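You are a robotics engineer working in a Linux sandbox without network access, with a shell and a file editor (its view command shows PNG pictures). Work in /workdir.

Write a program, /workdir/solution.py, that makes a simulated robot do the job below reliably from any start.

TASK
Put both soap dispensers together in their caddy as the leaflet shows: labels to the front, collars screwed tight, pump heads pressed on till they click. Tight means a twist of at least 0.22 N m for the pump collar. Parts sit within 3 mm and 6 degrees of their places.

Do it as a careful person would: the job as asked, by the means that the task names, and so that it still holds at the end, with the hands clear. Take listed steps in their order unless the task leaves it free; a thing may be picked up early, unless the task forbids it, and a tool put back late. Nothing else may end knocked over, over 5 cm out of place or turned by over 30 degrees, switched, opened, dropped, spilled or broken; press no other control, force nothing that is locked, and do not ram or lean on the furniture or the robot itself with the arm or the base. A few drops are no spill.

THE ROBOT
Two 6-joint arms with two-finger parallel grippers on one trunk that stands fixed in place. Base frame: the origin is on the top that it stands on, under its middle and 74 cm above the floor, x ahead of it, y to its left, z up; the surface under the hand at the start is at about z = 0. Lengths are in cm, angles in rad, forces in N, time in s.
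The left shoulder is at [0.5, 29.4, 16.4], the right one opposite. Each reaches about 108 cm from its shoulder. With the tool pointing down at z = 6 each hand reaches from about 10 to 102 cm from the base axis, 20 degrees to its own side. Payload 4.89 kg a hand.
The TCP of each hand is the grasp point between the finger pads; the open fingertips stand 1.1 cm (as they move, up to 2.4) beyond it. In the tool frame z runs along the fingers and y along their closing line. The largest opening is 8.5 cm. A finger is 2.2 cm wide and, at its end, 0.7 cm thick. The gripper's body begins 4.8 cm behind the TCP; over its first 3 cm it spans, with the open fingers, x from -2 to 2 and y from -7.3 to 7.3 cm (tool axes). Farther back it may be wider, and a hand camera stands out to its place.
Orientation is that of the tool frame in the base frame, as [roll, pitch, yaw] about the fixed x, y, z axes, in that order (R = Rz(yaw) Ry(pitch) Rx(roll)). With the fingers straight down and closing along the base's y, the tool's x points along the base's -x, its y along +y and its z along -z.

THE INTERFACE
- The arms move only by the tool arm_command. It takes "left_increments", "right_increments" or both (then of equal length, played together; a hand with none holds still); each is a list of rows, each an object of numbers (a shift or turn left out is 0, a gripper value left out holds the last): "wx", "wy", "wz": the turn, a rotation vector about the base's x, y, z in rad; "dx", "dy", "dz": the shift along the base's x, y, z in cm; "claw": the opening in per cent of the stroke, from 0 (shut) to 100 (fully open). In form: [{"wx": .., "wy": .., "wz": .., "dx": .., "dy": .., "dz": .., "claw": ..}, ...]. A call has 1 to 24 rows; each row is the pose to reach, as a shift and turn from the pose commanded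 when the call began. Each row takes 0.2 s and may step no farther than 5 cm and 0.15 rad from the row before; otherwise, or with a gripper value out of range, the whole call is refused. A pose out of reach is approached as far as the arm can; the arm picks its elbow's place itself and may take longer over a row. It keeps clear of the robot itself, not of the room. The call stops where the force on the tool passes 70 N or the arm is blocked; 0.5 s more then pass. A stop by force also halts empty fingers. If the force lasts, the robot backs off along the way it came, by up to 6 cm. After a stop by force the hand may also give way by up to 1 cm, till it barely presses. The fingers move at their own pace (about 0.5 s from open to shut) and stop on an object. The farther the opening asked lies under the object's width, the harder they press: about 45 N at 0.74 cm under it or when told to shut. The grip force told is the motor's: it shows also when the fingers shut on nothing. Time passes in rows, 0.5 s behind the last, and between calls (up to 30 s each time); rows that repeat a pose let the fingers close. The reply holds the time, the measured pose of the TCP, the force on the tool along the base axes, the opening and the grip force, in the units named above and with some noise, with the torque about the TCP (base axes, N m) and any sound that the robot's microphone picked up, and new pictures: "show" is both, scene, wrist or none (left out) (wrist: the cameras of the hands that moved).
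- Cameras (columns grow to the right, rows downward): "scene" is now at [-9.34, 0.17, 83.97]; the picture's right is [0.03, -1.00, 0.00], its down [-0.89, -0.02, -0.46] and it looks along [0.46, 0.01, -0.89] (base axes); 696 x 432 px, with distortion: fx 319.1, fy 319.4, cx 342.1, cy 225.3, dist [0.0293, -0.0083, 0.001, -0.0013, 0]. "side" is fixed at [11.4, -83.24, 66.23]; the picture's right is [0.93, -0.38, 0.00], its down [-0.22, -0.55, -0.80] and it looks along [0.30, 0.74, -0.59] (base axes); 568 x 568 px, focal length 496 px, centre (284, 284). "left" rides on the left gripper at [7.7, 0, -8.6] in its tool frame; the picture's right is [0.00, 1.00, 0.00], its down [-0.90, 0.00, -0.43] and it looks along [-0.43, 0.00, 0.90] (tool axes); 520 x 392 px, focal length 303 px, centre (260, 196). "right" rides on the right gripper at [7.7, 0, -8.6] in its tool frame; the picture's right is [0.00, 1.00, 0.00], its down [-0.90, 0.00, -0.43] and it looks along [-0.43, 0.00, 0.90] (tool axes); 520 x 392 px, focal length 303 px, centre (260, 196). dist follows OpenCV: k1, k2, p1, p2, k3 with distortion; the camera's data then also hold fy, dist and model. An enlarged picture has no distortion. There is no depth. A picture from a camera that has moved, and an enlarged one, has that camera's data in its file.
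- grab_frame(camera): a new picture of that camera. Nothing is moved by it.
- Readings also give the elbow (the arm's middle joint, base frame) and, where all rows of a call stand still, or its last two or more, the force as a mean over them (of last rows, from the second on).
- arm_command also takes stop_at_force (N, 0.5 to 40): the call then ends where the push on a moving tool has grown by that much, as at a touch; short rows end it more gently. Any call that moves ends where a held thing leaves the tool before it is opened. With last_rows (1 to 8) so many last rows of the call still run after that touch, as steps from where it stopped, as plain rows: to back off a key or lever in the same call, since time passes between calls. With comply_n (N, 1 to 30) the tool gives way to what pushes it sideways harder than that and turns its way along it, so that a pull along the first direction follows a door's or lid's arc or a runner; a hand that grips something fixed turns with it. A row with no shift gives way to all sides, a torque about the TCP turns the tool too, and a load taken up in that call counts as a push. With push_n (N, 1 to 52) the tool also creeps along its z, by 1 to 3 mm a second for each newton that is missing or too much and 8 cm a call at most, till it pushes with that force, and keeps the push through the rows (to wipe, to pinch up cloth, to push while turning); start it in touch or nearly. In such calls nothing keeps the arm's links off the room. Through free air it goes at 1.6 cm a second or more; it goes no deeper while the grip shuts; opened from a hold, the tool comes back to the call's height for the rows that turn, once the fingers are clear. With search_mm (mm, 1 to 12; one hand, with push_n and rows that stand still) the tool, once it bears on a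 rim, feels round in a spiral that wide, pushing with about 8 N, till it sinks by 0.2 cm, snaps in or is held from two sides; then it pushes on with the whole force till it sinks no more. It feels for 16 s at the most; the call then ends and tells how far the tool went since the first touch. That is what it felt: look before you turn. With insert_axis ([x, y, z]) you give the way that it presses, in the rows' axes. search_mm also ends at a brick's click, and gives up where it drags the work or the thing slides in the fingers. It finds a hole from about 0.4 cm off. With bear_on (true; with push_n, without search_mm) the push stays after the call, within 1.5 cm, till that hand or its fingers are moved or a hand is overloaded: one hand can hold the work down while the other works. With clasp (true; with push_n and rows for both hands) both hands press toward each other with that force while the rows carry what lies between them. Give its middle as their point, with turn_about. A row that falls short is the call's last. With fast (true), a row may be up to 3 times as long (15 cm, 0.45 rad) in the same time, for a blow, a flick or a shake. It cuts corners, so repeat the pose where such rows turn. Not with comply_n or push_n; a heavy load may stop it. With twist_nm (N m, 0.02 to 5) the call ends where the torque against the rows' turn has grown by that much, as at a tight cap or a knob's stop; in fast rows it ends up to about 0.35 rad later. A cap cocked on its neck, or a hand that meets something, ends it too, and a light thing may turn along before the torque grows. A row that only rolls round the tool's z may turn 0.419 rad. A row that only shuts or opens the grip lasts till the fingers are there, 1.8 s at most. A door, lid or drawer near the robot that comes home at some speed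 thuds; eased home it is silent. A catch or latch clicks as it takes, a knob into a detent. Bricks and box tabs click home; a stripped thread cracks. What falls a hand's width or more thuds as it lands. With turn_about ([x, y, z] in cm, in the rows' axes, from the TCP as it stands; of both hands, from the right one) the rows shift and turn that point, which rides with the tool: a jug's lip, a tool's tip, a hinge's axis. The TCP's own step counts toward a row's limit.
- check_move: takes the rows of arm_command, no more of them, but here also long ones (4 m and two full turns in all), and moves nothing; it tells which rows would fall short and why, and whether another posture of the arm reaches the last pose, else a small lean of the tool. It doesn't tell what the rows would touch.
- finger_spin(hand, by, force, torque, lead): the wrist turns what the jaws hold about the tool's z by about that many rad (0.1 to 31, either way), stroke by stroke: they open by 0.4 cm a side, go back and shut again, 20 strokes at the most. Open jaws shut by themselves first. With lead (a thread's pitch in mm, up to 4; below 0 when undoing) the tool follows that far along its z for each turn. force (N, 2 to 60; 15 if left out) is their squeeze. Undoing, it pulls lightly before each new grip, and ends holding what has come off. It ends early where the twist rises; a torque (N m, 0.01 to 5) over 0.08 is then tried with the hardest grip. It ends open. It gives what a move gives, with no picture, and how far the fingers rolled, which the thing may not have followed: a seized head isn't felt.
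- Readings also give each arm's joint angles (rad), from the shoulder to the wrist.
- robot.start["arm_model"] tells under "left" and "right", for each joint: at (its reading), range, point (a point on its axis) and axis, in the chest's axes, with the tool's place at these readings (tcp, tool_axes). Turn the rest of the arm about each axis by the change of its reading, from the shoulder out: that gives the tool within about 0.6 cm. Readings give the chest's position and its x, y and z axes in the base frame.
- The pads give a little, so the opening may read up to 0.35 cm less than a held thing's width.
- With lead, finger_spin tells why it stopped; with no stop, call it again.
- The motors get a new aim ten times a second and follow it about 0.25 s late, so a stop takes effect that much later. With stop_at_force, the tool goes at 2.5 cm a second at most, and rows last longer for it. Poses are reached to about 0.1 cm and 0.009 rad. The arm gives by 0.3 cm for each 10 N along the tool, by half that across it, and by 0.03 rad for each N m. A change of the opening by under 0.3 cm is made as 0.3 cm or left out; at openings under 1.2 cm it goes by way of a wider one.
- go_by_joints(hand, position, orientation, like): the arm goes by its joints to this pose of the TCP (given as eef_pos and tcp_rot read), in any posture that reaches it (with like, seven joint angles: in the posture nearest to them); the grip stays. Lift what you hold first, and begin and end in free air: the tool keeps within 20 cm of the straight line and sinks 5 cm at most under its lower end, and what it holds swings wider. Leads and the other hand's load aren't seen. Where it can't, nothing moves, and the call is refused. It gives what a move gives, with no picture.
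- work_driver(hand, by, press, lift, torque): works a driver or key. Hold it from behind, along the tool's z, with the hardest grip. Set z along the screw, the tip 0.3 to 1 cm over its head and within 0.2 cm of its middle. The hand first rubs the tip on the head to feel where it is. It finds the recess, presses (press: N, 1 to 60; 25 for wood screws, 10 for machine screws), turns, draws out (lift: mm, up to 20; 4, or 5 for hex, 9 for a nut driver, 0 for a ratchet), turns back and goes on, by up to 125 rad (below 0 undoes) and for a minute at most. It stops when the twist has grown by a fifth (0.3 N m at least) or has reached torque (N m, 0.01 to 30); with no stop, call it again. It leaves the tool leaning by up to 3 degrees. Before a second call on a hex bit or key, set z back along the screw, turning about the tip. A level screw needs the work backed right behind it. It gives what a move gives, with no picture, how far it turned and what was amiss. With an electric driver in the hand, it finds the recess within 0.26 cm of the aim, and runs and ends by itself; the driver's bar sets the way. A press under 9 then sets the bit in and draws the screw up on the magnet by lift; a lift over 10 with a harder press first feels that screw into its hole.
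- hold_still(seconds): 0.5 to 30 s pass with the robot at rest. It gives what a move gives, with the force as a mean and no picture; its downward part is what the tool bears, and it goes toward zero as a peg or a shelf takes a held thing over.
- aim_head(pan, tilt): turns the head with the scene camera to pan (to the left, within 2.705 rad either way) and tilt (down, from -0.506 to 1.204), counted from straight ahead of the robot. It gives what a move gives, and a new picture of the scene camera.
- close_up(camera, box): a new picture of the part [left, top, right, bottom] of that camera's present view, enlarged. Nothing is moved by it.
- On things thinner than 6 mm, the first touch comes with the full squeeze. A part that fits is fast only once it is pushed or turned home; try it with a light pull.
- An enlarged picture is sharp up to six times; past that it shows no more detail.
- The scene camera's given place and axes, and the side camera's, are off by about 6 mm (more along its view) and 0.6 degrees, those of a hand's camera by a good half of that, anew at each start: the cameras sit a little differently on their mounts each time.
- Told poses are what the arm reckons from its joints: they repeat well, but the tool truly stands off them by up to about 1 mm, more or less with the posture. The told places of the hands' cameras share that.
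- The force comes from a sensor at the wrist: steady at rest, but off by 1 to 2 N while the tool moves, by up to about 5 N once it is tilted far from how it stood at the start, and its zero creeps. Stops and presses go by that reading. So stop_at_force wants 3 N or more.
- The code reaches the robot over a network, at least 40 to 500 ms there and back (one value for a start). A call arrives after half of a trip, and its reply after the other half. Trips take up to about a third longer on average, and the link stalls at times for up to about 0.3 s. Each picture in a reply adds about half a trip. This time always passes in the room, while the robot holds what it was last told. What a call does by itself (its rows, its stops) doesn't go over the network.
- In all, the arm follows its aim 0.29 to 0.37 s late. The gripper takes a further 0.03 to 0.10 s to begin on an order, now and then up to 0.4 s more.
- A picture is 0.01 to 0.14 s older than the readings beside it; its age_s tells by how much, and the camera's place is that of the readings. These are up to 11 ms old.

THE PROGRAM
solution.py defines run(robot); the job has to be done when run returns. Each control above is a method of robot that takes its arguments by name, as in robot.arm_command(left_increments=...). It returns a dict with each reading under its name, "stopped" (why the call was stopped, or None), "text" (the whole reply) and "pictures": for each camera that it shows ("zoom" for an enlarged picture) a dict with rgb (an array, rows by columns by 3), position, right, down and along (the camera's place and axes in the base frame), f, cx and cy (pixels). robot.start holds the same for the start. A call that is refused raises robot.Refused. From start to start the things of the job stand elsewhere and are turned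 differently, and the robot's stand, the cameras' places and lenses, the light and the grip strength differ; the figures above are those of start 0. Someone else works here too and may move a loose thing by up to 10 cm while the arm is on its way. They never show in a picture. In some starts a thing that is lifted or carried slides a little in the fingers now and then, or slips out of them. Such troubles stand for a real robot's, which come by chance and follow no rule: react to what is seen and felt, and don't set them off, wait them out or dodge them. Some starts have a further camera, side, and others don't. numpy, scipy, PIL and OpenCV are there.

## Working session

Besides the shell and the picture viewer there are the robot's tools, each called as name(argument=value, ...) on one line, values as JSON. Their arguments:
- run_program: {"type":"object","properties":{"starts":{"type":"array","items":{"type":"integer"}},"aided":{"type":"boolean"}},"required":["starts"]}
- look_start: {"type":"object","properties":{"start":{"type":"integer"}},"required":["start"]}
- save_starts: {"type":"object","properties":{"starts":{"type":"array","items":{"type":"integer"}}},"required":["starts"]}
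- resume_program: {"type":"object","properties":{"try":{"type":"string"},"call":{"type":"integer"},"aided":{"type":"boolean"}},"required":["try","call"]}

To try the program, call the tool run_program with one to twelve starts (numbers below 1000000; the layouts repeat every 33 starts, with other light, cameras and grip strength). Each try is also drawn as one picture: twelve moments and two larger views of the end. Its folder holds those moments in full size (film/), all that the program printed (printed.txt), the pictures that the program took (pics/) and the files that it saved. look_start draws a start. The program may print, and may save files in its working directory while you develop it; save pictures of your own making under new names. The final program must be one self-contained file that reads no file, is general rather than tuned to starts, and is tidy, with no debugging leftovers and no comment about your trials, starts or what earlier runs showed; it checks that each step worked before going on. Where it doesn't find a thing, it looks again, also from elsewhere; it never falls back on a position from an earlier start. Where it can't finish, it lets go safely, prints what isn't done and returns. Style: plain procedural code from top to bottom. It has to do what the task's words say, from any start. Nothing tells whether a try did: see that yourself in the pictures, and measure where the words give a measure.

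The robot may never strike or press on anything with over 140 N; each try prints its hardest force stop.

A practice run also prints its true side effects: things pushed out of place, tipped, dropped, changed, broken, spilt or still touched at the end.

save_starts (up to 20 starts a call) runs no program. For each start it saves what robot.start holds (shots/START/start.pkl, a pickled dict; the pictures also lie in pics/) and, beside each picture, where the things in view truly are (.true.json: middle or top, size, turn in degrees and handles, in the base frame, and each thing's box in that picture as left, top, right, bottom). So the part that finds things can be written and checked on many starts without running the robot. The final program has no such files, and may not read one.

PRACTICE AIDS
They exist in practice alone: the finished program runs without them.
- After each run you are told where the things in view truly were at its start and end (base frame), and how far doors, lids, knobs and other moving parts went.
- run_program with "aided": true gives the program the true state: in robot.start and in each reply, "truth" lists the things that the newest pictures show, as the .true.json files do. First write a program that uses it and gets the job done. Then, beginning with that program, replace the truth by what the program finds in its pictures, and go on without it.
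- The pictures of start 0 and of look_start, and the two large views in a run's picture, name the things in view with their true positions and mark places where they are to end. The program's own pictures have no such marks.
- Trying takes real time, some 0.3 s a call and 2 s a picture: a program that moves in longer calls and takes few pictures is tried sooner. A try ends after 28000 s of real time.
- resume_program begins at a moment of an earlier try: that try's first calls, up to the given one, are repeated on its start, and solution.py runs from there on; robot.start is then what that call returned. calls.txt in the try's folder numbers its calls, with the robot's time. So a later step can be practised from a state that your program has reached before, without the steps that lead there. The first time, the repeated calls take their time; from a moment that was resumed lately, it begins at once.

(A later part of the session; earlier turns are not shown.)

run_program(starts=[504,505,506,507,510,511,512,513,520,521,523,536], aided=true)

```text
start 504: the program ran to its end; ended at 1098 s after 461 calls; force stops 0; side effects: none; picture: runs/041_start504/film.png
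truly, at the start (base frame, cm): soap caddy middle [33.4, 0.4, 1.8], turned -83.0 degrees; hand soap bottle middle [22.7, 41.9, 2.7], turned 16.0 degrees; neck seal middle [20.6, 20.2, 0.4], turned -2.0 degrees; pump insert middle [43.5, -20.5, 8.1], turned -90.0 degrees; stem sleeve middle [22.2, -15.8, 0.6], turned -17.0 degrees; dish soap bottle middle [34.8, 20.1, 6.7], turned 9.0 degrees; neck seal middle [54.0, 26.4, 0.4], turned 83.0 degrees; pump insert middle [43.5, -29.5, 8.1], turned -90.0 degrees; stem sleeve middle [21.9, -5.1, 0.6], turned 57.0 degrees; pump collar middle [29.5, -15.8, 2.0], turned -14.0 degrees; pump head middle [34.7, -20.5, 2.1], turned -90.0 degrees; pump collar middle [28.0, -33.0, 2.0], turned -90.0 degrees; pump head middle [34.7, -29.5, 2.1], turned -90.0 degrees; leaflet middle [59.4, 0.5, 13.3], turned -87.0 degrees; pump board middle [36.0, -25.0, 5.7], turned -90.0 degrees; napkin middle [37.3, -53.3, 2.7], its own corners [[41.1, -53.1, 0.6], [45.0, -59.4, 2.5], [28.7, -66.2, 0.7], [29.4, -41.4, 4.4]], 36% lying open
truly, at the end (base frame, cm): soap caddy middle [33.4, 0.4, 1.8], turned -84.0 degrees; hand soap bottle middle [32.9, 5.0, 6.5], turned -85.0 degrees; neck seal middle [33.9, -4.1, 11.9], turned -45.0 degrees; pump insert middle [34.0, -4.1, 9.0], turned -75.0 degrees; stem sleeve middle [33.0, 5.0, 13.4], turned -10.0 degrees; dish soap bottle middle [33.9, -4.1, 6.5], turned -86.0 degrees; neck seal middle [33.0, 5.0, 11.9], turned 39.0 degrees; pump insert middle [33.0, 5.0, 9.0], turned -35.0 degrees; stem sleeve middle [34.0, -4.1, 13.4], turned 51.0 degrees; pump collar middle [32.9, 5.0, 11.8], turned -15.0 degrees; pump head middle [32.6, -4.3, 15.7], turned -85.0 degrees; pump collar middle [33.9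, -4.1, 11.8], turned -88.0 degrees; pump head middle [31.6, 4.9, 15.6], turned -85.0 degrees; napkin middle [37.3, -53.3, 2.7], its own corners [[41.1, -53.1, 0.6], [45.0, -59.4, 2.5], [28.7, -66.2, 0.7], [29.4, -41.4, 4.4]], 36% lying open; linen basket middle [37.0, -55.5, 3.3], turned -90.0 degrees

start 505: the program ran to its end; ended at 793 s after 397 calls; force stops 0; side effects: none; picture: runs/041_start505/film.png
truly, at the start (base frame, cm): soap caddy middle [28.5, -4.4, 1.8], turned -79.0 degrees; hand soap bottle middle [15.4, 17.7, 5.7], turned -144.0 degrees; neck seal middle [29.1, 22.4, 1.4], turned -69.0 degrees; pump insert middle [38.5, -25.5, 8.1], turned -90.0 degrees; stem sleeve middle [39.5, -15.0, 0.6], turned 7.0 degrees; dish soap bottle middle [32.2, 14.3, 6.7], turned -120.0 degrees; neck seal middle [26.0, 37.9, 0.4], turned -98.0 degrees; pump insert middle [38.5, -34.5, 8.1], turned -90.0 degrees; stem sleeve middle [15.8, -13.2, 0.6], turned 83.0 degrees; pump collar middle [22.3, -20.5, 2.0], turned -100.0 degrees; pump head middle [29.7, -25.5, 2.1], turned -90.0 degrees; pump collar middle [23.0, -38.0, 2.0], turned -90.0 degrees; pump head middle [29.7, -34.5, 2.1], turned -90.0 degrees; leaflet middle [53.7, -7.4, 13.3], turned -92.0 degrees; pump board middle [31.0, -30.0, 5.7], turned -90.0 degrees; napkin middle [32.3, -58.3, 2.7], its own corners [[36.1, -58.1, 0.6], [40.0, -64.4, 2.5], [23.7, -71.2, 0.7], [24.4, -46.4, 4.4]], 36% lying open
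truly, at the end (base frame, cm): soap caddy middle [28.5, -4.4, 1.8], turned -79.0 degrees; hand soap bottle middle [27.6, 0.1, 6.5], turned -81.0 degrees; neck seal middle [29.4, -8.9, 11.9], turned -111.0 degrees; pump insert middle [29.4, -8.9, 9.0], turned -66.0 degrees; stem sleeve middle [27.6, 0.1, 13.4], turned 31.0 degrees; dish soap bottle middle [29.4, -8.9, 6.5], turned -81.0 degrees; pump insert middle [27.6, 0.1, 9.0], turned -27.0 degrees; stem sleeve middle [29.4, -8.9, 13.4], turned 67.0 degrees; pump collar middle [27.6, 0.1, 11.8], turned -111.0 degrees; pump head middle [26.3, -0.1, 15.7], turned -79.0 degrees; pump collar middle [29.4, -8.9, 11.8], turned -96.0 degrees; pump head middle [28.1, -9.1, 15.7], turned -80.0 degrees; napkin middle [32.3, -58.3, 2.7], its own corners [[36.1, -58.1, 0.6], [40.0, -64.4, 2.5], [23.7, -71.2, 0.7], [24.4, -46.4, 4.4]], 36% lying open; linen basket middle [32.0, -60.5, 3.3], turned -90.0 degrees; pump board middle [31.0, -30.0, 5.7], turned -90.0 degrees

start 506: the program ran to its end; ended at 769 s after 396 calls; force stops 0; side effects: none; picture: runs/041_start506/film.png
truly, at the start (base frame, cm): soap caddy middle [32.4, 18.2, 1.8], turned -88.0 degrees; hand soap bottle middle [32.4, 32.2, 6.4], turned 44.0 degrees; pump insert middle [42.4, -0.4, 8.1], turned -89.0 degrees; stem sleeve middle [24.4, 19.1, 0.6], turned -3.0 degrees; dish soap bottle middle [20.4, 45.0, 5.7], turned -12.0 degrees; neck seal middle [38.0, 62.3, 0.4], turned 167.0 degrees; pump insert middle [42.6, -9.4, 8.1], turned -89.0 degrees; stem sleeve middle [19.1, 17.0, 0.6], turned -111.0 degrees; pump collar middle [25.5, 0.9, 2.0], turned -3.0 degrees; pump head middle [34.9, -0.7, 2.1], turned -22.0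 degrees; pump collar middle [27.2, -13.2, 2.0], turned -89.0 degrees; pump head middle [33.8, -9.5, 2.1], turned -89.0 degrees; bottle board middle [35.0, 44.0, 0.7], turned -90.0 degrees; pump board middle [35.0, -5.0, 5.7], turned -89.0 degrees; leaflet middle [60.7, 20.1, 13.3], turned -100.0 degrees
truly, at the end (base frame, cm): soap caddy middle [32.1, 18.4, 1.8], turned -88.0 degrees; hand soap bottle middle [31.9, 23.0, 6.5], turned -90.0 degrees; pump insert middle [32.2, 13.8, 9.0], turned -83.0 degrees; stem sleeve middle [31.9, 23.0, 13.4], turned 4.0 degrees; dish soap bottle middle [32.3, 13.8, 6.5], turned -89.0 degrees; neck seal middle [32.2, 13.8, 11.9], turned 80.0 degrees; pump insert middle [31.9, 23.0, 9.0], turned -63.0 degrees; stem sleeve middle [32.2, 13.9, 13.4], turned -107.0 degrees; pump collar middle [32.3, 13.8, 11.8], turned -23.0 degrees; pump head middle [30.9, 13.8, 15.6], turned -90.0 degrees; pump collar middle [31.9, 23.0, 11.8], turned -88.0 degrees; pump head middle [30.6, 22.9, 15.7], turned -89.0 degrees; napkin middle [37.2, -33.3, 2.7], its own corners [[41.1, -33.1, 0.6], [45.0, -39.4, 2.5], [28.7, -46.2, 0.7], [29.4, -21.4, 4.4]], 36% lying open; linen basket middle [37.0, -35.5, 3.3], turned -90.0 degrees; bottle board middle [35.0, 44.0, 0.7], turned -90.0 degrees

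start 507: the program ran to its end; ended at 837 s after 425 calls; force stops 0; side effects: none; picture: runs/041_start507/film.png
truly, at the start (base frame, cm): soap caddy middle [33.9, 7.2, 1.8], turned -92.0 degrees; hand soap bottle middle [41.1, 39.2, 6.7], turned 3.0 degrees; neck seal middle [10.8, 25.2, 0.4], turned 116.0 degrees; pump insert middle [43.5, -10.5, 8.1], turned -90.0 degrees; stem sleeve middle [15.9, -6.5, 0.6], turned 48.0 degrees; dish soap bottle middle [19.3, 21.8, 5.7], turned -94.0 degrees; neck seal middle [39.8, 26.4, 1.4], turned -141.0 degrees; pump insert middle [43.5, -19.5, 8.1], turned -90.0 degrees; stem sleeve middle [26.0, 6.8, 0.6], turned 18.0 degrees; pump collar middle [28.0, -7.0, 2.0], turned -90.0 degrees; pump head middle [34.6, -10.5, 2.1], turned -90.0 degrees; pump collar middle [28.0, -23.0, 2.0], turned -90.0 degrees; pump head middle [34.6, -19.5, 2.1], turned -90.0 degrees; leaflet middle [59.8, 10.1, 13.3], turned -90.0 degrees; pump board middle [36.0, -15.0, 5.7], turned -90.0 degrees; bottle board middle [35.0, 34.0, 0.7], turned -90.0 degrees
truly, at the end (base frame, cm): soap caddy middle [33.9, 7.1, 1.8], turned -93.0 degrees; hand soap bottle middle [34.2, 11.7, 6.5], turned -96.0 degrees; neck seal middle [34.3, 11.7, 11.9], turned 83.0 degrees; pump insert middle [34.3, 11.7, 9.0], turned -72.0 degrees; stem sleeve middle [34.2, 11.8, 13.4], turned 45.0 degrees; dish soap bottle middle [33.7, 2.5, 6.5], turned -95.0 degrees; neck seal middle [33.7, 2.6, 11.9], turned 178.0 degrees; pump insert middle [33.6, 2.6, 9.0], turned -44.0 degrees; stem sleeve middle [33.6, 2.6, 13.4], turned 4.0 degrees; pump collar middle [34.2, 11.7, 11.8], turned -73.0 degrees; pump head middle [32.3, 2.7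, 15.7], turned -95.0 degrees; pump collar middle [33.7, 2.5, 11.8], turned -76.0 degrees; pump head middle [32.9, 11.9, 15.6], turned -94.0 degrees; napkin middle [37.2, -43.3, 2.7], its own corners [[41.1, -43.1, 0.6], [45.0, -49.4, 2.5], [28.7, -56.2, 0.7], [29.4, -31.4, 4.4]], 36% lying open; linen basket middle [37.0, -45.5, 3.3], turned -90.0 degrees; bottle board middle [35.0, 34.0, 0.7], turned -90.0 degrees
492 s: the collar is not where it was seen

start 510: the program ran to its end; ended at 806 s after 394 calls; force stops 0; side effects: none; picture: runs/041_start510/film.png
truly, at the start (base frame, cm): soap caddy middle [36.9, 4.2, 1.8], turned -106.0 degrees; hand soap bottle middle [22.3, 24.6, 5.7], turned 97.0 degrees; neck seal middle [26.2, 9.9, 0.4], turned 68.0 degrees; pump insert middle [43.1, -15.3, 8.1], turned -89.0 degrees; stem sleeve middle [26.0, 5.8, 0.6], turned -7.0 degrees; dish soap bottle middle [38.6, 29.2, 6.7], turned 30.0 degrees; neck seal middle [49.5, 30.3, 0.4], turned 81.0 degrees; pump insert middle [43.2, -24.3, 8.1], turned -89.0 degrees; stem sleeve middle [39.5, -9.7, 1.6], turned -136.0 degrees; pump collar middle [27.6, -12.0, 2.0], turned -89.0 degrees; pump head middle [34.2, -15.4, 2.1], turned -89.0 degrees; pump collar middle [27.8, -28.0, 2.0], turned -89.0 degrees; pump head middle [34.4, -24.4, 2.1], turned -89.0 degrees; leaflet middle [58.5, 5.5, 13.3], turned -93.0 degrees; pump board middle [35.7, -19.9, 5.7], turned -89.0 degrees; napkin middle [37.2, -48.3, 2.7], its own corners [[41.1, -48.1, 0.6], [45.0, -54.4, 2.5], [28.7, -61.2, 0.7], [29.4, -36.4, 4.4]], 36% lying open
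truly, at the end (base frame, cm): soap caddy middle [36.9, 4.2, 1.8], turned -107.0 degrees; hand soap bottle middle [38.3, 8.7, 6.5], turned -109.0 degrees; neck seal middle [35.6, -0.2, 11.9], turned 55.0 degrees; pump insert middle [35.7, -0.1, 9.0], turned -75.0 degrees; stem sleeve middle [35.6, -0.2, 13.4], turned -19.0 degrees; dish soap bottle middle [35.6, -0.2, 6.5], turned -109.0 degrees; neck seal middle [38.3, 8.6, 11.9], turned 64.0 degrees; pump insert middle [38.3, 8.6, 9.0], turned -52.0 degrees; stem sleeve middle [38.3, 8.6, 13.4], turned -109.0 degrees; pump collar middle [38.3, 8.7, 11.8], turned 156.0 degrees; pump head middle [34.4, 0.3, 15.7], turned -108.0 degrees; pump collar middle [35.6, -0.2, 11.8], turned -76.0 degrees; pump head middle [37.1, 9.1, 15.7], turned -109.0 degrees; napkin middle [37.2, -48.3, 2.7], its own corners [[41.1, -48.1, 0.6], [45.0, -54.4, 2.5], [28.7, -61.2, 0.7], [29.4, -36.4, 4.4]], 36% lying open; linen basket middle [37.0, -50.5, 3.3], turned -90.0 degrees

start 511: the program ran to its end; ended at 903 s after 437 calls; force stops 0; side effects: none; picture: runs/041_start511/film.png
truly, at the start (base frame, cm): soap caddy middle [35.7, 9.1, 1.8], turned -96.0 degrees; hand soap bottle middle [28.0, 52.7, 2.7], turned -178.0 degrees; neck seal middle [11.3, 23.2, 0.4], turned -174.0 degrees; pump insert middle [43.5, -10.5, 8.1], turned -90.0 degrees; stem sleeve middle [26.5, 20.5, 0.6], turned 33.0 degrees; dish soap bottle middle [48.8, 39.7, 5.7], turned 110.0 degrees; neck seal middle [40.8, 24.5, 1.4], turned 11.0 degrees; pump insert middle [43.5, -19.5, 8.1], turned -90.0 degrees; stem sleeve middle [55.2, -22.6, 0.6], turned 11.0 degrees; pump collar middle [26.7, -8.2, 2.0], turned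 -126.0 degrees; pump head middle [36.2, -10.5, 2.1], turned 93.0 degrees; pump collar middle [28.0, -23.0, 2.0], turned -90.0 degrees; pump head middle [34.7, -19.5, 2.1], turned -90.0 degrees; leaflet middle [60.9, 8.6, 13.3], turned -83.0 degrees; pump board middle [36.0, -15.0, 5.7], turned -90.0 degrees; napkin middle [37.2, -43.3, 2.7], its own corners [[41.1, -43.1, 0.6], [45.0, -49.4, 2.5], [28.7, -56.2, 0.7], [29.4, -31.4, 4.4]], 36% lying open
truly, at the end (base frame, cm): soap caddy middle [35.6, 9.1, 1.8], turned -97.0 degrees; hand soap bottle middle [36.3, 13.6, 6.5], turned -99.0 degrees; neck seal middle [36.3, 13.6, 11.9], turned 166.0 degrees; pump insert middle [35.0, 4.5, 9.0], turned -83.0 degrees; stem sleeve middle [35.0, 4.5, 13.4], turned 9.0 degrees; dish soap bottle middle [35.1, 4.5, 6.5], turned -99.0 degrees; neck seal middle [35.0, 4.5, 11.9], turned -27.0 degrees; pump insert middle [36.3, 13.6, 9.0], turned -53.0 degrees; stem sleeve middle [36.4, 13.6, 13.4], turned 25.0 degrees; pump collar middle [36.3, 13.6, 11.8], turned -132.0 degrees; pump head middle [35.0, 13.8, 15.7], turned -99.0 degrees; pump collar middle [35.1, 4.5, 11.8], turned -66.0 degrees; pump head middle [33.7, 4.7, 15.7], turned -98.0 degrees; napkin middle [37.2, -43.3, 2.7], its own corners [[41.1, -43.1, 0.6], [45.0, -49.4, 2.5], [28.7, -56.2, 0.7], [29.4, -31.4, 4.4]], 36% lying open; linen basket middle [37.0, -45.5, 3.3], turned -90.0 degrees; bottle board middle [33.6, 34.7, 0.7], turned -92.0 degrees

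start 512: the program ran to its end; ended at 853 s after 454 calls; force stops 0; side effects: none; picture: runs/041_start512/film.png
truly, at the start (base frame, cm): soap caddy middle [34.1, 7.7, 1.8], turned -78.0 degrees; hand soap bottle middle [18.6, 27.1, 5.7], turned -96.0 degrees; neck seal middle [25.3, 26.3, 1.4], turned -168.0 degrees; pump insert middle [43.5, -10.5, 8.1], turned -90.0 degrees; stem sleeve middle [58.2, -18.5, 0.6], turned 92.0 degrees; dish soap bottle middle [44.5, 38.8, 6.7], turned -5.0 degrees; neck seal middle [21.9, 13.6, 0.4], turned 114.0 degrees; pump insert middle [43.5, -19.5, 8.1], turned -90.0 degrees; stem sleeve middle [42.7, -5.5, 1.6], turned 55.0 degrees; pump collar middle [26.2, -8.7, 2.0], turned 167.0 degrees; pump head middle [34.6, -10.5, 2.1], turned -90.0 degrees; pump collar middle [26.5, -22.0, 2.0], turned 35.0 degrees; pump head middle [34.6, -19.5, 2.1], turned -90.0 degrees; leaflet middle [60.3, 7.7, 13.3], turned -85.0 degrees; pump board middle [36.0, -15.0, 5.7], turned -90.0 degrees; napkin middle [37.2, -43.3, 2.7], its own corners [[41.1, -43.1, 0.6], [45.0, -49.4, 2.5], [28.7, -56.2, 0.7], [29.4, -31.4, 4.4]], 36% lying open
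truly, at the end (base frame, cm): soap caddy middle [34.0, 7.6, 1.8], turned -82.0 degrees; hand soap bottle middle [33.4, 12.2, 6.5], turned -85.0 degrees; neck seal middle [33.4, 12.1, 11.9], turned 175.0 degrees; pump insert middle [34.6, 3.0, 9.0], turned -98.0 degrees; stem sleeve middle [33.4, 12.1, 13.4], turned 133.0 degrees; dish soap bottle middle [34.6, 3.0, 6.5], turned -85.0 degrees; neck seal middle [34.6, 3.0, 11.9], turned 119.0 degrees; pump insert middle [33.4, 12.1, 9.0], turned -67.0 degrees; stem sleeve middle [34.6, 3.0, 13.4], turned 52.0 degrees; pump collar middle [33.4, 12.2, 11.8], turned 170.0 degrees; pump head middle [32.1, 12.0, 15.7], turned -84.0 degrees; pump collar middle [34.6, 3.0, 11.8], turned 33.0 degrees; pump head middle [33.3, 2.9, 15.7], turned -84.0 degrees; napkin middle [37.2, -43.3, 2.7], its own corners [[41.1, -43.1, 0.6], [45.0, -49.4, 2.5], [28.7, -56.2, 0.7], [29.4, -31.4, 4.4]], 36% lying open; linen basket middle [37.0, -45.5, 3.3], turned -90.0 degrees; bottle board middle [35.0, 34.0, 0.7], turned -90.0 degrees
242 s: the fingers missed the seal
249 s: the seal is not where it was seen

start 513: the program ran to its end; ended at 887 s after 457 calls; force stops 0; side effects: none; picture: runs/041_start513/film.png
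truly, at the start (base frame, cm): soap caddy middle [33.7, -0.4, 1.8], turned -74.0 degrees; hand soap bottle middle [37.2, 16.1, 6.7], turned -163.0 degrees; neck seal middle [19.1, 14.1, 0.4], turned 163.0 degrees; pump insert middle [43.5, -20.5, 8.1], turned -90.0 degrees; stem sleeve middle [35.0, -35.0, 1.6], turned -154.0 degrees; dish soap bottle middle [25.9, 20.2, 6.7], turned -23.0 degrees; neck seal middle [60.3, 26.1, 0.4], turned 98.0 degrees; pump insert middle [43.5, -29.5, 8.1], turned -90.0 degrees; stem sleeve middle [21.4, 6.9, 0.6], turned 100.0 degrees; pump collar middle [28.0, -17.0, 2.0], turned -90.0 degrees; pump head middle [34.7, -20.5, 2.1], turned -90.0 degrees; pump collar middle [28.0, -33.0, 2.0], turned -90.0 degrees; pump head middle [34.7, -29.5, 2.1], turned -90.0 degrees; leaflet middle [58.9, -0.4, 13.3], turned -87.0 degrees; bottle board middle [35.0, 24.0, 0.7], turned -90.0 degrees; napkin middle [37.3, -53.3, 2.7], its own corners [[41.1, -53.1, 0.6], [45.0, -59.4, 2.5], [28.7, -66.2, 0.7], [29.4, -41.4, 4.4]], 36% lying open
truly, at the end (base frame, cm): soap caddy middle [33.7, -0.4, 1.8], turned -74.0 degrees; hand soap bottle middle [32.4, 4.0, 6.5], turned -75.0 degrees; neck seal middle [34.9, -4.8, 11.9], turned 176.0 degrees; pump insert middle [34.9, -4.9, 9.0], turned -84.0 degrees; stem sleeve middle [34.9, -4.9, 13.4], turned -93.0 degrees; dish soap bottle middle [34.9, -4.8, 6.5], turned -76.0 degrees; neck seal middle [32.4, 4.0, 11.9], turned 67.0 degrees; pump insert middle [32.4, 4.1, 9.0], turned -43.0 degrees; stem sleeve middle [32.4, 4.1, 13.4], turned 105.0 degrees; pump collar middle [32.4, 4.0, 11.8], turned -84.0 degrees; pump head middle [31.1, 3.6, 15.7], turned -68.0 degrees; pump collar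 middle [34.9, -4.8, 11.8], turned -76.0 degrees; pump head middle [33.6, -5.2, 15.7], turned -75.0 degrees; napkin middle [37.3, -53.3, 2.7], its own corners [[41.1, -53.1, 0.6], [45.0, -59.4, 2.5], [28.7, -66.2, 0.7], [29.4, -41.4, 4.4]], 36% lying open; linen basket middle [37.0, -55.5, 3.3], turned -90.0 degrees
222 s: the fingers missed the seal
276 s: the seal is not where it was seen

start 520: the program ran to its end; ended at 1050 s after 502 calls; force stops 0; side effects: none; picture: runs/041_start520/film.png
truly, at the start (base frame, cm): soap caddy middle [36.6, 2.0, 1.8], turned -93.0 degrees; hand soap bottle middle [36.3, 36.4, 6.7], turned 123.0 degrees; neck seal middle [31.4, 20.8, 1.4], turned -83.0 degrees; pump insert middle [43.5, -15.5, 8.1], turned -90.0 degrees; stem sleeve middle [39.0, -30.6, 1.6], turned 15.0 degrees; dish soap bottle middle [18.8, 28.6, 5.7], turned 92.0 degrees; neck seal middle [27.0, 12.0, 0.4], turned -148.0 degrees; pump insert middle [43.5, -24.5, 8.1], turned -90.0 degrees; stem sleeve middle [53.1, -25.3, 0.6], turned 10.0 degrees; pump collar middle [26.2, -12.2, 2.0], turned -67.0 degrees; pump head middle [34.6, -15.5, 2.1], turned -90.0 degrees; pump collar middle [28.0, -28.0, 2.0], turned -90.0 degrees; pump head middle [34.6, -24.5, 2.1], turned -90.0 degrees; leaflet middle [57.0, 5.0, 13.3], turned -90.0 degrees; pump board middle [36.0, -20.0, 5.7], turned -90.0 degrees; napkin middle [37.2, -48.3, 2.7], its own corners [[41.1, -48.1, 0.6], [45.0, -54.4, 2.5], [28.7, -61.2, 0.7], [29.4, -36.4, 4.4]], 36% lying open
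truly, at the end (base frame, cm): soap caddy middle [36.6, 2.0, 1.8], turned -93.0 degrees; hand soap bottle middle [36.9, 6.6, 6.5], turned -95.0 degrees; neck seal middle [36.9, 6.6, 11.9], turned -106.0 degrees; pump insert middle [36.4, -2.5, 9.0], turned -94.0 degrees; stem sleeve middle [36.9, 6.6, 13.4], turned 58.0 degrees; dish soap bottle middle [36.4, -2.6, 6.5], turned -95.0 degrees; neck seal middle [36.4, -2.5, 11.9], turned -156.0 degrees; pump insert middle [36.9, 6.6, 9.0], turned -78.0 degrees; stem sleeve middle [36.4, -2.5, 13.4], turned 51.0 degrees; pump collar middle [36.4, -2.6, 11.8], turned -61.0 degrees; pump head middle [35.1, -2.4, 15.7], turned -94.0 degrees; pump collar middle [36.9, 6.6, 11.8], turned -70.0 degrees; pump head middle [35.6, 6.7, 15.6], turned -95.0 degrees; napkin middle [37.2, -48.3, 2.7], its own corners [[41.1, -48.1, 0.6], [45.0, -54.4, 2.5], [28.7, -61.2, 0.7], [29.4, -36.4, 4.4]], 36% lying open; linen basket middle [37.0, -50.5, 3.3], turned -90.0 degrees
826 s: the sleeve is not where it was seen
841 s: the sleeve is not where it was seen

start 521: the program ran to its end; ended at 908 s after 466 calls; force stops 0; side effects: none; picture: runs/041_start521/film.png
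truly, at the start (base frame, cm): soap caddy middle [31.8, 9.2, 1.8], turned -79.0 degrees; hand soap bottle middle [22.0, 28.4, 6.2], turned -25.0 degrees; neck seal middle [36.3, 56.0, 0.4], turned 81.0 degrees; pump insert middle [43.5, -10.5, 8.1], turned -90.0 degrees; stem sleeve middle [19.8, 3.4, 0.6], turned -172.0 degrees; dish soap bottle middle [45.2, 52.3, 2.7], turned 169.0 degrees; neck seal middle [15.9, 14.3, 0.4], turned 118.0 degrees; pump insert middle [43.5, -19.5, 8.1], turned -90.0 degrees; stem sleeve middle [43.8, -1.1, 0.6], turned 102.0 degrees; pump collar middle [28.0, -7.0, 2.0], turned -90.0 degrees; pump head middle [34.2, -10.1, 2.1], turned -18.0 degrees; pump collar middle [28.0, -23.0, 2.0], turned -90.0 degrees; pump head middle [34.6, -19.5, 2.1], turned -90.0 degrees; leaflet middle [57.0, 10.0, 13.3], turned -90.0 degrees; pump board middle [36.0, -15.0, 5.7], turned -90.0 degrees; bottle board middle [35.2, 32.7, 0.7], turned -89.0 degrees
truly, at the end (base frame, cm): soap caddy middle [31.8, 9.2, 1.8], turned -80.0 degrees; hand soap bottle middle [31.0, 13.7, 6.5], turned -82.0 degrees; neck seal middle [32.7, 4.7, 11.9], turned -17.0 degrees; pump insert middle [32.7, 4.7, 9.0], turned -83.0 degrees; stem sleeve middle [31.0, 13.7, 13.4], turned -172.0 degrees; dish soap bottle middle [32.7, 4.7, 6.5], turned -80.0 degrees; neck seal middle [31.0, 13.7, 11.9], turned 127.0 degrees; pump insert middle [31.0, 13.7, 9.0], turned -85.0 degrees; stem sleeve middle [32.8, 4.7, 13.4], turned 113.0 degrees; pump collar middle [32.7, 4.7, 11.8], turned -111.0 degrees; pump head middle [31.4, 4.5, 15.6], turned -81.0 degrees; pump collar middle [31.0, 13.7, 11.8], turned -60.0 degrees; pump head middle [29.7, 13.5, 15.7], turned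 -81.0 degrees; napkin middle [37.2, -43.3, 2.7], its own corners [[41.1, -43.1, 0.6], [45.0, -49.4, 2.5], [28.7, -56.2, 0.7], [29.4, -31.4, 4.4]], 36% lying open; linen basket middle [37.0, -45.5, 3.3], turned -90.0 degrees; bottle board middle [35.2, 32.7, 0.7], turned -89.0 degrees
686 s: the sleeve slipped out of the fingers

start 523: the program ran to its end; ended at 1020 s after 509 calls; force stops 0; side effects: none; picture: runs/041_start523/film.png
truly, at the start (base frame, cm): soap caddy middle [28.3, -4.4, 1.8], turned -107.0 degrees; hand soap bottle middle [15.3, 1.2, 5.7], turned -160.0 degrees; neck seal middle [13.2, 8.3, 0.4], turned 162.0 degrees; pump insert middle [37.3, -25.3, 8.1], turned -94.0 degrees; stem sleeve middle [39.6, -14.3, 0.6], turned -103.0 degrees; dish soap bottle middle [49.9, 25.5, 2.7], turned -101.0 degrees; neck seal middle [23.2, 29.5, 1.0], turned -180.0 degrees; pump insert middle [36.8, -34.2, 8.1], turned -94.0 degrees; stem sleeve middle [11.1, -16.7, 0.6], turned 154.0 degrees; pump collar middle [22.1, -20.8, 2.0], turned -94.0 degrees; pump head middle [28.5, -24.7, 2.1], turned -94.0 degrees; pump collar middle [19.0, -37.5, 2.0], turned 16.0 degrees; pump head middle [27.9, -33.7, 2.1], turned -94.0 degrees; leaflet middle [52.0, -5.0, 13.3], turned -90.0 degrees; pump board middle [29.6, -29.3, 5.7], turned -94.0 degrees; napkin middle [32.3, -58.3, 2.7], its own corners [[36.1, -58.1, 0.6], [40.0, -64.4, 2.5], [23.7, -71.2, 0.7], [24.4, -46.4, 4.4]], 36% lying open
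truly, at the end (base frame, cm): soap caddy middle [28.3, -4.4, 1.8], turned -107.0 degrees; hand soap bottle middle [29.7, 0.0, 6.5], turned -110.0 degrees; neck seal middle [29.7, 0.0, 11.9], turned 173.0 degrees; pump insert middle [29.7, 0.0, 9.0], turned -56.0 degrees; stem sleeve middle [29.7, 0.0, 13.4], turned -92.0 degrees; dish soap bottle middle [26.9, -8.7, 6.5], turned -109.0 degrees; neck seal middle [26.9, -8.8, 11.9], turned 161.0 degrees; pump insert middle [26.9, -8.8, 9.0], turned -34.0 degrees; stem sleeve middle [26.9, -8.7, 13.4], turned -180.0 degrees; pump collar middle [29.7, 0.0, 11.8], turned -89.0 degrees; pump head middle [28.4, 0.5, 15.7], turned -110.0 degrees; pump collar middle [26.9, -8.7, 11.8], turned 24.0 degrees; pump head middle [25.6, -8.4, 15.6], turned -109.0 degrees; napkin middle [32.3, -58.3, 2.7], its own corners [[36.1, -58.1, 0.6], [40.0, -64.4, 2.5], [23.7, -71.2, 0.7], [24.4, -46.4, 4.4]], 36% lying open; linen basket middle [32.0, -60.5, 3.3], turned -90.0 degrees; pump board middle [29.6, -29.3, 5.7], turned -94.0 degrees

start 536: the program ran to its end; ended at 871 s after 430 calls; force stops 0; side effects: none; picture: runs/041_start536/film.png
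truly, at the start (base frame, cm): soap caddy middle [35.6, 9.3, 1.8], turned -72.0 degrees; hand soap bottle middle [15.2, 27.6, 2.7], turned -91.0 degrees; neck seal middle [16.9, 13.9, 0.4], turned -179.0 degrees; pump insert middle [43.5, -10.5, 8.1], turned -90.0 degrees; stem sleeve middle [50.7, -14.3, 0.6], turned -161.0 degrees; dish soap bottle middle [20.6, 43.0, 5.7], turned -73.0 degrees; neck seal middle [24.8, 3.1, 0.4], turned 137.0 degrees; pump insert middle [43.5, -19.5, 8.1], turned -90.0 degrees; stem sleeve middle [39.5, -9.0, 1.6], turned 179.0 degrees; pump collar middle [28.0, -7.0, 2.0], turned -90.0 degrees; pump head middle [34.6, -10.5, 2.1], turned -90.0 degrees; pump collar middle [28.0, -23.0, 2.0], turned -90.0 degrees; pump head middle [34.6, -19.5, 2.1], turned -90.0 degrees; leaflet middle [57.0, 10.0, 13.3], turned -90.0 degrees; napkin middle [37.2, -43.3, 2.7], its own corners [[41.1, -43.1, 0.6], [45.0, -49.4, 2.5], [28.7, -56.2, 0.7], [29.4, -31.4, 4.4]], 36% lying open; bottle board middle [33.6, 32.4, 0.7], turned -93.0 degrees
truly, at the end (base frame, cm): soap caddy middle [35.6, 9.3, 1.8], turned -73.0 degrees; hand soap bottle middle [34.2, 13.7, 6.5], turned -75.0 degrees; neck seal middle [34.2, 13.7, 11.9], turned -165.0 degrees; pump insert middle [34.2, 13.7, 9.0], turned -75.0 degrees; stem sleeve middle [34.1, 13.7, 13.4], turned -130.0 degrees; dish soap bottle middle [37.0, 4.9, 6.5], turned -74.0 degrees; neck seal middle [37.0, 4.9, 11.9], turned 147.0 degrees; pump insert middle [37.0, 4.9, 9.0], turned -72.0 degrees; stem sleeve middle [37.0, 5.0, 13.4], turned -163.0 degrees; pump collar middle [34.2, 13.7, 11.8], turned -87.0 degrees; pump head middle [32.9, 13.3, 15.7], turned -74.0 degrees; pump collar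 middle [37.0, 4.9, 11.8], turned 103.0 degrees; pump head middle [35.7, 4.6, 15.7], turned -76.0 degrees; napkin middle [37.2, -43.3, 2.7], its own corners [[41.1, -43.1, 0.6], [45.0, -49.4, 2.5], [28.7, -56.2, 0.7], [29.4, -31.4, 4.4]], 36% lying open; linen basket middle [37.0, -45.5, 3.3], turned -90.0 degrees; bottle board middle [33.6, 32.4, 0.7], turned -93.0 degrees
```

```bash
cd /workdir; ls; ls runs | tail -20; cat runs/041_start513/log.txt | tail -80 | cut -c1-220
```

```text
__pycache__
base.py
cv1.py
dev.py
e1.py
e2.py
e3.py
e4.py
e5.py
e6.py
e7.py
e8.py
e9.py
ed.py
ev.sh
final_038.py
gv.py
kall.sh
kin.py
kst.py
kwhy.py
mem.log
mk.sh
o1.txt
o2.txt
p1.py
p2.py
p3.py
p4.py
pics
pp.py
probe_fit.py
probe_load.py
probe_tail.py
runs
sb.sh
sh.py
sheet.py
shots
solution.py
src
src_033
src_035
src_036
src_037
src_038
src_041
src_old
start0
sv.py
t_407.py
t_blob.py
t_bot.py
t_botsv.py
t_cal.py
t_cov.py
t_cov2.py
t_cov3.py
t_dim.py
t_dimb.py
t_fin.py
t_first.py
t_fix.py
t_g2.py
t_g3.py
t_g407.py
t_g407b.py
t_grip.py
t_head.py
t_ins.py
t_ins2.py
t_lab.py
t_mem.py
t_miss.py
t_over.py
t_plan.py
t_rec.py
t_rel.py
t_res.py
t_ring.py
t_sat.py
t_slide.py
t_slv.py
t_small.py
t_sp.py
t_stat.py
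t_sv.py
t_top.py
t_turn.py
t_x.py
t_yoff.py
tab.py
tab2.py
v
wrap.py
039_start496
039_start497
039_start498
039_start499
039_start501
039_start502
039_start503
040_start503
041_start504
041_start505
041_start506
041_start507
041_start510
041_start511
041_start512
041_start513
041_start520
041_start521
041_start523
041_start536
399 R close_up look<sight_seat<put_on<install
    seat True [0.43, 0.57] caddy 0.54 at[33.62 -0.44 -0.  ] tilt0.0 yaw-164 err[-0.08 -0.04 -0.  ] truetilt0 dyaw0 insert 0.59 at[34.89 -4.86  2.3 ] tilt0.0 yaw-164 err[-0.01  0.04 -0.  ] truetilt0 dyaw10
400 802s R glide<put_on<install n2  p[34.98 -4.9  21.12] tilt0 yaw31 gap1.48 g17 F[-0.5 -0.2 -0.5]  
401 804s R glide<put_on<install n1  p[34.82 -4.89 19.06] tilt0 yaw31 gap1.48 g17 F[ 0.  -0.3 -0.6]  
402 808s R feel<put_on<install n20 {'stop_at_force': 5} p[34.97 -4.82 16.27] tilt0 yaw31 gap1.48 g17 F[-0.8 -0.3 -0.4]  
403 811s R feel<put_on<install n7 {'stop_at_force': 5} p[34.88 -4.86 15.46] tilt0 yaw32 gap1.48 g16 F[-1.4 -0.9  4.2]  
404 R close_up look<sight_caddy<put_on<install
    caddy [-0.02  0.01] caddy 0.41 at[33.59 -0.43 -0.  ] tilt0.0 yaw-164 err[-0.11 -0.03 -0.  ] truetilt0 dyaw0
405 813s R set_gap<let_go<install n1  p[34.88 -4.85 15.46] tilt0 yaw32 gap2.68 g0 F[-0.1 -0.3 -0.3]  
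406 814s R glide<rise<install n3  p[34.86 -4.89 21.31] tilt0 yaw32 gap2.68 g0 F[ 0.   0.1 -1.5]  
407 R close_up look<is_home<install
    home True [ 0.   -0.03  0.  ] sleeve 0.64 at[34.89 -4.89 12.8 ] tilt0.0 yaw-164 err[-0.01  0.01  0.  ] truetilt0 dyaw19
## 814 s: the sleeve is fitted (green bottle)
===== install [('head', 'amber bottle')] call 407 cpu 138 real 1597
409 817s R travel<hover_over<grasp<fetch n7  p[ 36.03 -20.58  10.32] tilt1 yaw25 gap4.00 g0 F[-0.3 -0.2 -0.4]  
    plan 5 right cost-0.7 gap4.0 directTrue nearFalse p[ 36.02 -20.55   4.25] z[-0.  0. -1.] y[-0.42  0.91  0.  ]
410 R close_up look<grasp<fetch<install
    recognise head 0.49 at[ 36.02 -20.5    1.  ] tilt0.0 yaw180 err[0.   0.01 0.  ] truetilt0 dyaw-0
412 820s R travel<hover_over<grasp<fetch n2  p[ 36.02 -20.48  10.2 ] tilt0 yaw25 gap4.00 g0 F[-0.4 -0.2 -0.4]  
    plan 5 right cost-0.9 gap4.0 directTrue nearTrue p[ 36.02 -20.5    4.25] z[-0. -0. -1.] y[-0.42  0.91  0.  ]
413 823s R feel<grasp<fetch<install n13 {'stop_at_force': 8} p[ 36.02 -20.48   4.24] tilt0 yaw24 gap4.00 g0 F[-0.4 -0.4 -0.9]  
414 824s R set_gap<take_hold<grasp<fetch n1  p[ 36.02 -20.48   4.24] tilt0 yaw24 gap2.60 g25 F[-0.1 -0.3 -0.5]  
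415 825s R glide<rise<lift<fetch n1  p[ 35.98 -20.46   5.25] tilt0 yaw24 gap2.60 g25 F[-0.3  0.1 -1.2]  
416 827s R glide<lift<fetch<install n2  p[ 36.   -20.46   9.26] tilt0 yaw24 gap2.60 g25 F[ 0.   0.  -1.2]  
418 830s R travel<reach_one<put_on<install n10  p[33.63  2.46 25.89] tilt1 yaw39 gap2.56 g24 F[-0.2 -0.5 -0.4]  
419 R close_up look<check_grip<put_on<install
    grip [0.06 0.01 3.2 ] axis [-0. -0. -1.] head 0.32 at[33.61  2.43 22.69] tilt0.3 yaw-173 err[-0.01  0.08  0.08] truetilt1 dyaw-2
420 R close_up look<sight_caddy<sight_seat<put_on
    caddy [-0.05  0.03] caddy 0.36 at[33.57 -0.41 -0.  ] tilt0.0 yaw-164 err[-0.13 -0.01 -0.  ] truetilt0 dyaw0
421 R close_up look<sight_seat<put_on<install
    seat True [0.36, 0.54] caddy 0.54 at[33.57 -0.41 -0.  ] tilt0.0 yaw-164 err[-0.13 -0.01 -0.  ] truetilt0 dyaw0 insert 0.41 at[32.36  4.1   2.3 ] tilt0.0 yaw-164 err[-0.04 -0.   -0.  ] truetilt0 dyaw-30
422 833s R glide<put_on<install n2  p[32.32  4.15 21.66] tilt0 yaw47 gap2.56 g24 F[ 0.4 -0.3 -0.7]  
423 834s R glide<put_on<install n1  p[32.46  4.14 19.54] tilt0 yaw48 gap2.56 g24 F[-0.7 -0.1 -0.6]  
424 837s R feel<put_on<install n11 {'stop_at_force': 5} p[32.39  4.13 18.57] tilt0 yaw48 gap2.56 g24 F[-0.6 -0.7  0.5] STOP stopped in row 11 (right hand): touch 
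425 842s R feel<press_home<put_on<install n20 {'stop_at_force': 22} p[32.39  4.19 17.73] tilt0 yaw48 gap2.56 g24 F[-0.4 -2.5 15.9]  heard: snap
426 843s R feel<press_home<put_on<install n1 {'stop_at_force': 22} p[32.43  4.18 17.15] tilt0 yaw48 gap2.52 g24 F[ 0.  -0.1 17.8]  
427 844s R press_home<put_on<install n1  p[32.4   4.16 17.13] tilt0 yaw48 gap2.52 g24 F[0.9 1.4 6.8]  
428 R close_up look<check_grip<press_home<put_on
    grip [ 0.01 -0.    2.68] axis [-0. -0. -1.] head 0.31 at[32.4   4.15 14.45] tilt0.2 yaw-171 err[-0.    0.24 -0.14] truetilt1 dyaw-7
429 846s R glide<press_home<put_on<install n1  p[32.4   4.13 17.15] tilt0 yaw54 gap2.52 g24 F[0.  1.5 6.9]  
430 848s R set_gap<let_go<install n1  p[32.41  4.13 17.15] tilt0 yaw54 gap3.72 g0 F[ 0.2  0.  -0.2]  
431 849s R glide<rise<install n3  p[32.34  4.08 22.84] tilt0 yaw54 gap3.72 g0 F[ 0.   0.1 -0.9]  
432 R close_up look<is_home<install
    home True [ 0.01  0.04 -0.  ] head 0.25 at[32.37  4.14 14.55] tilt0.0 yaw-164 err[-0.    0.18 -0.05] truetilt1 dyaw-6
## 849 s: the head is fitted (amber bottle)
===== install [('head', 'green bottle')] call 432 cpu 140 real 1660
434 853s R travel<hover_over<grasp<fetch n12  p[ 35.96 -29.58  10.35] tilt0 yaw-0 gap4.00 g0 F[ 0.2  0.2 -0.7]  
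    plan 5 right cost-0.4 gap4.0 directTrue nearFalse p[ 35.99 -29.56   4.25] z[-0. -0. -1.] y[-0.  1. -0.]
435 R close_up look<grasp<fetch<install
    recognise head 0.50 at[ 36.02 -29.49   1.  ] tilt0.0 yaw-180 err[-0.    0.01  0.  ] truetilt0 dyaw0
437 855s R travel<hover_over<grasp<fetch n2  p[ 36.08 -29.45  10.18] tilt0 yaw0 gap4.00 g0 F[-0.1 -0.3 -0.1]  
    plan 5 right cost-1.0 gap4.0 directTrue nearTrue p[ 36.02 -29.49   4.25] z[ 0.  0. -1.] y[-0.  1.  0.]
438 859s R feel<grasp<fetch<install n14 {'stop_at_force': 8} p[ 36.01 -29.45   4.29] tilt0 yaw0 gap4.00 g0 F[-0.3  0.3  0. ]  
439 860s R set_gap<take_hold<grasp<fetch n1  p[ 36.01 -29.45   4.28] tilt0 yaw0 gap2.60 g24 F[-0.3  0.5  0. ]  
440 861s R glide<rise<lift<fetch n1  p[ 35.97 -29.47   5.21] tilt0 yaw0 gap2.60 g24 F[ 0.1 -0.6 -1.2]  
441 862s R glide<lift<fetch<install n2  p[ 35.95 -29.49   9.28] tilt0 yaw0 gap2.60 g24 F[-0.4 -0.3 -1.1]  
443 866s R travel<reach_one<put_on<install n10  p[35.39 -6.76 25.93] tilt0 yaw15 gap2.60 g24 F[ 0.1 -0.3 -1. ]  
444 R close_up look<check_grip<put_on<install
    grip [-0.01 -0.    3.32] axis [-0.01  0.   -1.  ] head 0.39 at[35.41 -6.75 22.61] tilt0.2 yaw-166 err[ 0.03  0.02 -0.08] truetilt0 dyaw-1
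445 R close_up look<sight_caddy<sight_seat<put_on
    caddy [-0.01 -0.03] caddy 0.45 at[33.56 -0.44 -0.  ] tilt0.0 yaw-164 err[-0.14 -0.04 -0.  ] truetilt0 dyaw-0
446 R close_up look<sight_seat<put_on<install
    seat True [0.45, 0.51] caddy 0.54 at[33.56 -0.44 -0.  ] tilt0.0 yaw-164 err[-0.14 -0.04 -0.  ] truetilt0 dyaw-0 insert 0.59 at[34.89 -4.86  2.3 ] tilt0.0 yaw-164 err[-0.02  0.04 -0.  ] truetilt0 dyaw10
447 869s R glide<put_on<install n2  p[34.81 -4.88 21.69] tilt1 yaw15 gap2.60 g24 F[ 0.1  0.  -0.4]  
448 870s R glide<put_on<install n1  p[34.9  -4.88 19.76] tilt0 yaw15 gap2.60 g24 F[-0.3 -0.1 -0.5]  
449 873s R feel<put_on<install n11 {'stop_at_force': 5} p[34.91 -4.85 18.63] tilt0 yaw15 gap2.60 g25 F[-0.7 -0.1  0.5] STOP stopped in row 11 (right hand): touch 
450 878s R feel<press_home<put_on<install n20 {'stop_at_force': 22} p[34.92 -4.81 17.78] tilt1 yaw15 gap2.60 g24 F[-0.3 -2.7 16.4]  heard: snap
451 879s R press_home<put_on<install n1  p[34.9  -4.82 17.78] tilt0 yaw15 gap2.60 g23 F[ 1.4 -1.3  5.5]  
452 R close_up look<check_grip<press_home<put_on
    grip [-0.06 -0.01  3.33] axis [-0.01  0.   -1.  ] head 0.41 at[34.98 -4.8  14.45] tilt0.0 yaw-166 err[ 0.1   0.07 -0.14] truetilt1 dyaw-1
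453 881s R set_gap<let_go<install n1  p[34.9  -4.83 17.78] tilt0 yaw15 gap3.84 g0 F[ 0.  -0.2 -0.3]  
454 883s R glide<rise<install n3  p[34.9  -4.84 23.59] tilt0 yaw15 gap3.84 g0 F[-0.6  0.2 -1.4]  
455 R close_up look<is_home<install
    home True [0.03 0.01 0.  ] head 0.28 at[34.91 -4.86 14.55] tilt0.0 yaw-165 err[ 0.03  0.01 -0.05] truetilt1 dyaw-0
## 883 s: the head is fitted (green bottle)
===== park [] call 455 cpu 143 real 1728
457 887s R park n13  p[ 39.92 -45.99  41.95] tilt0 yaw0 gap8.52 g0 F[ 0.1  0.4 -1. ]  
===== park [] call 457 cpu 143 real 1732
## Both dispensers are put together.
cpu 143
```

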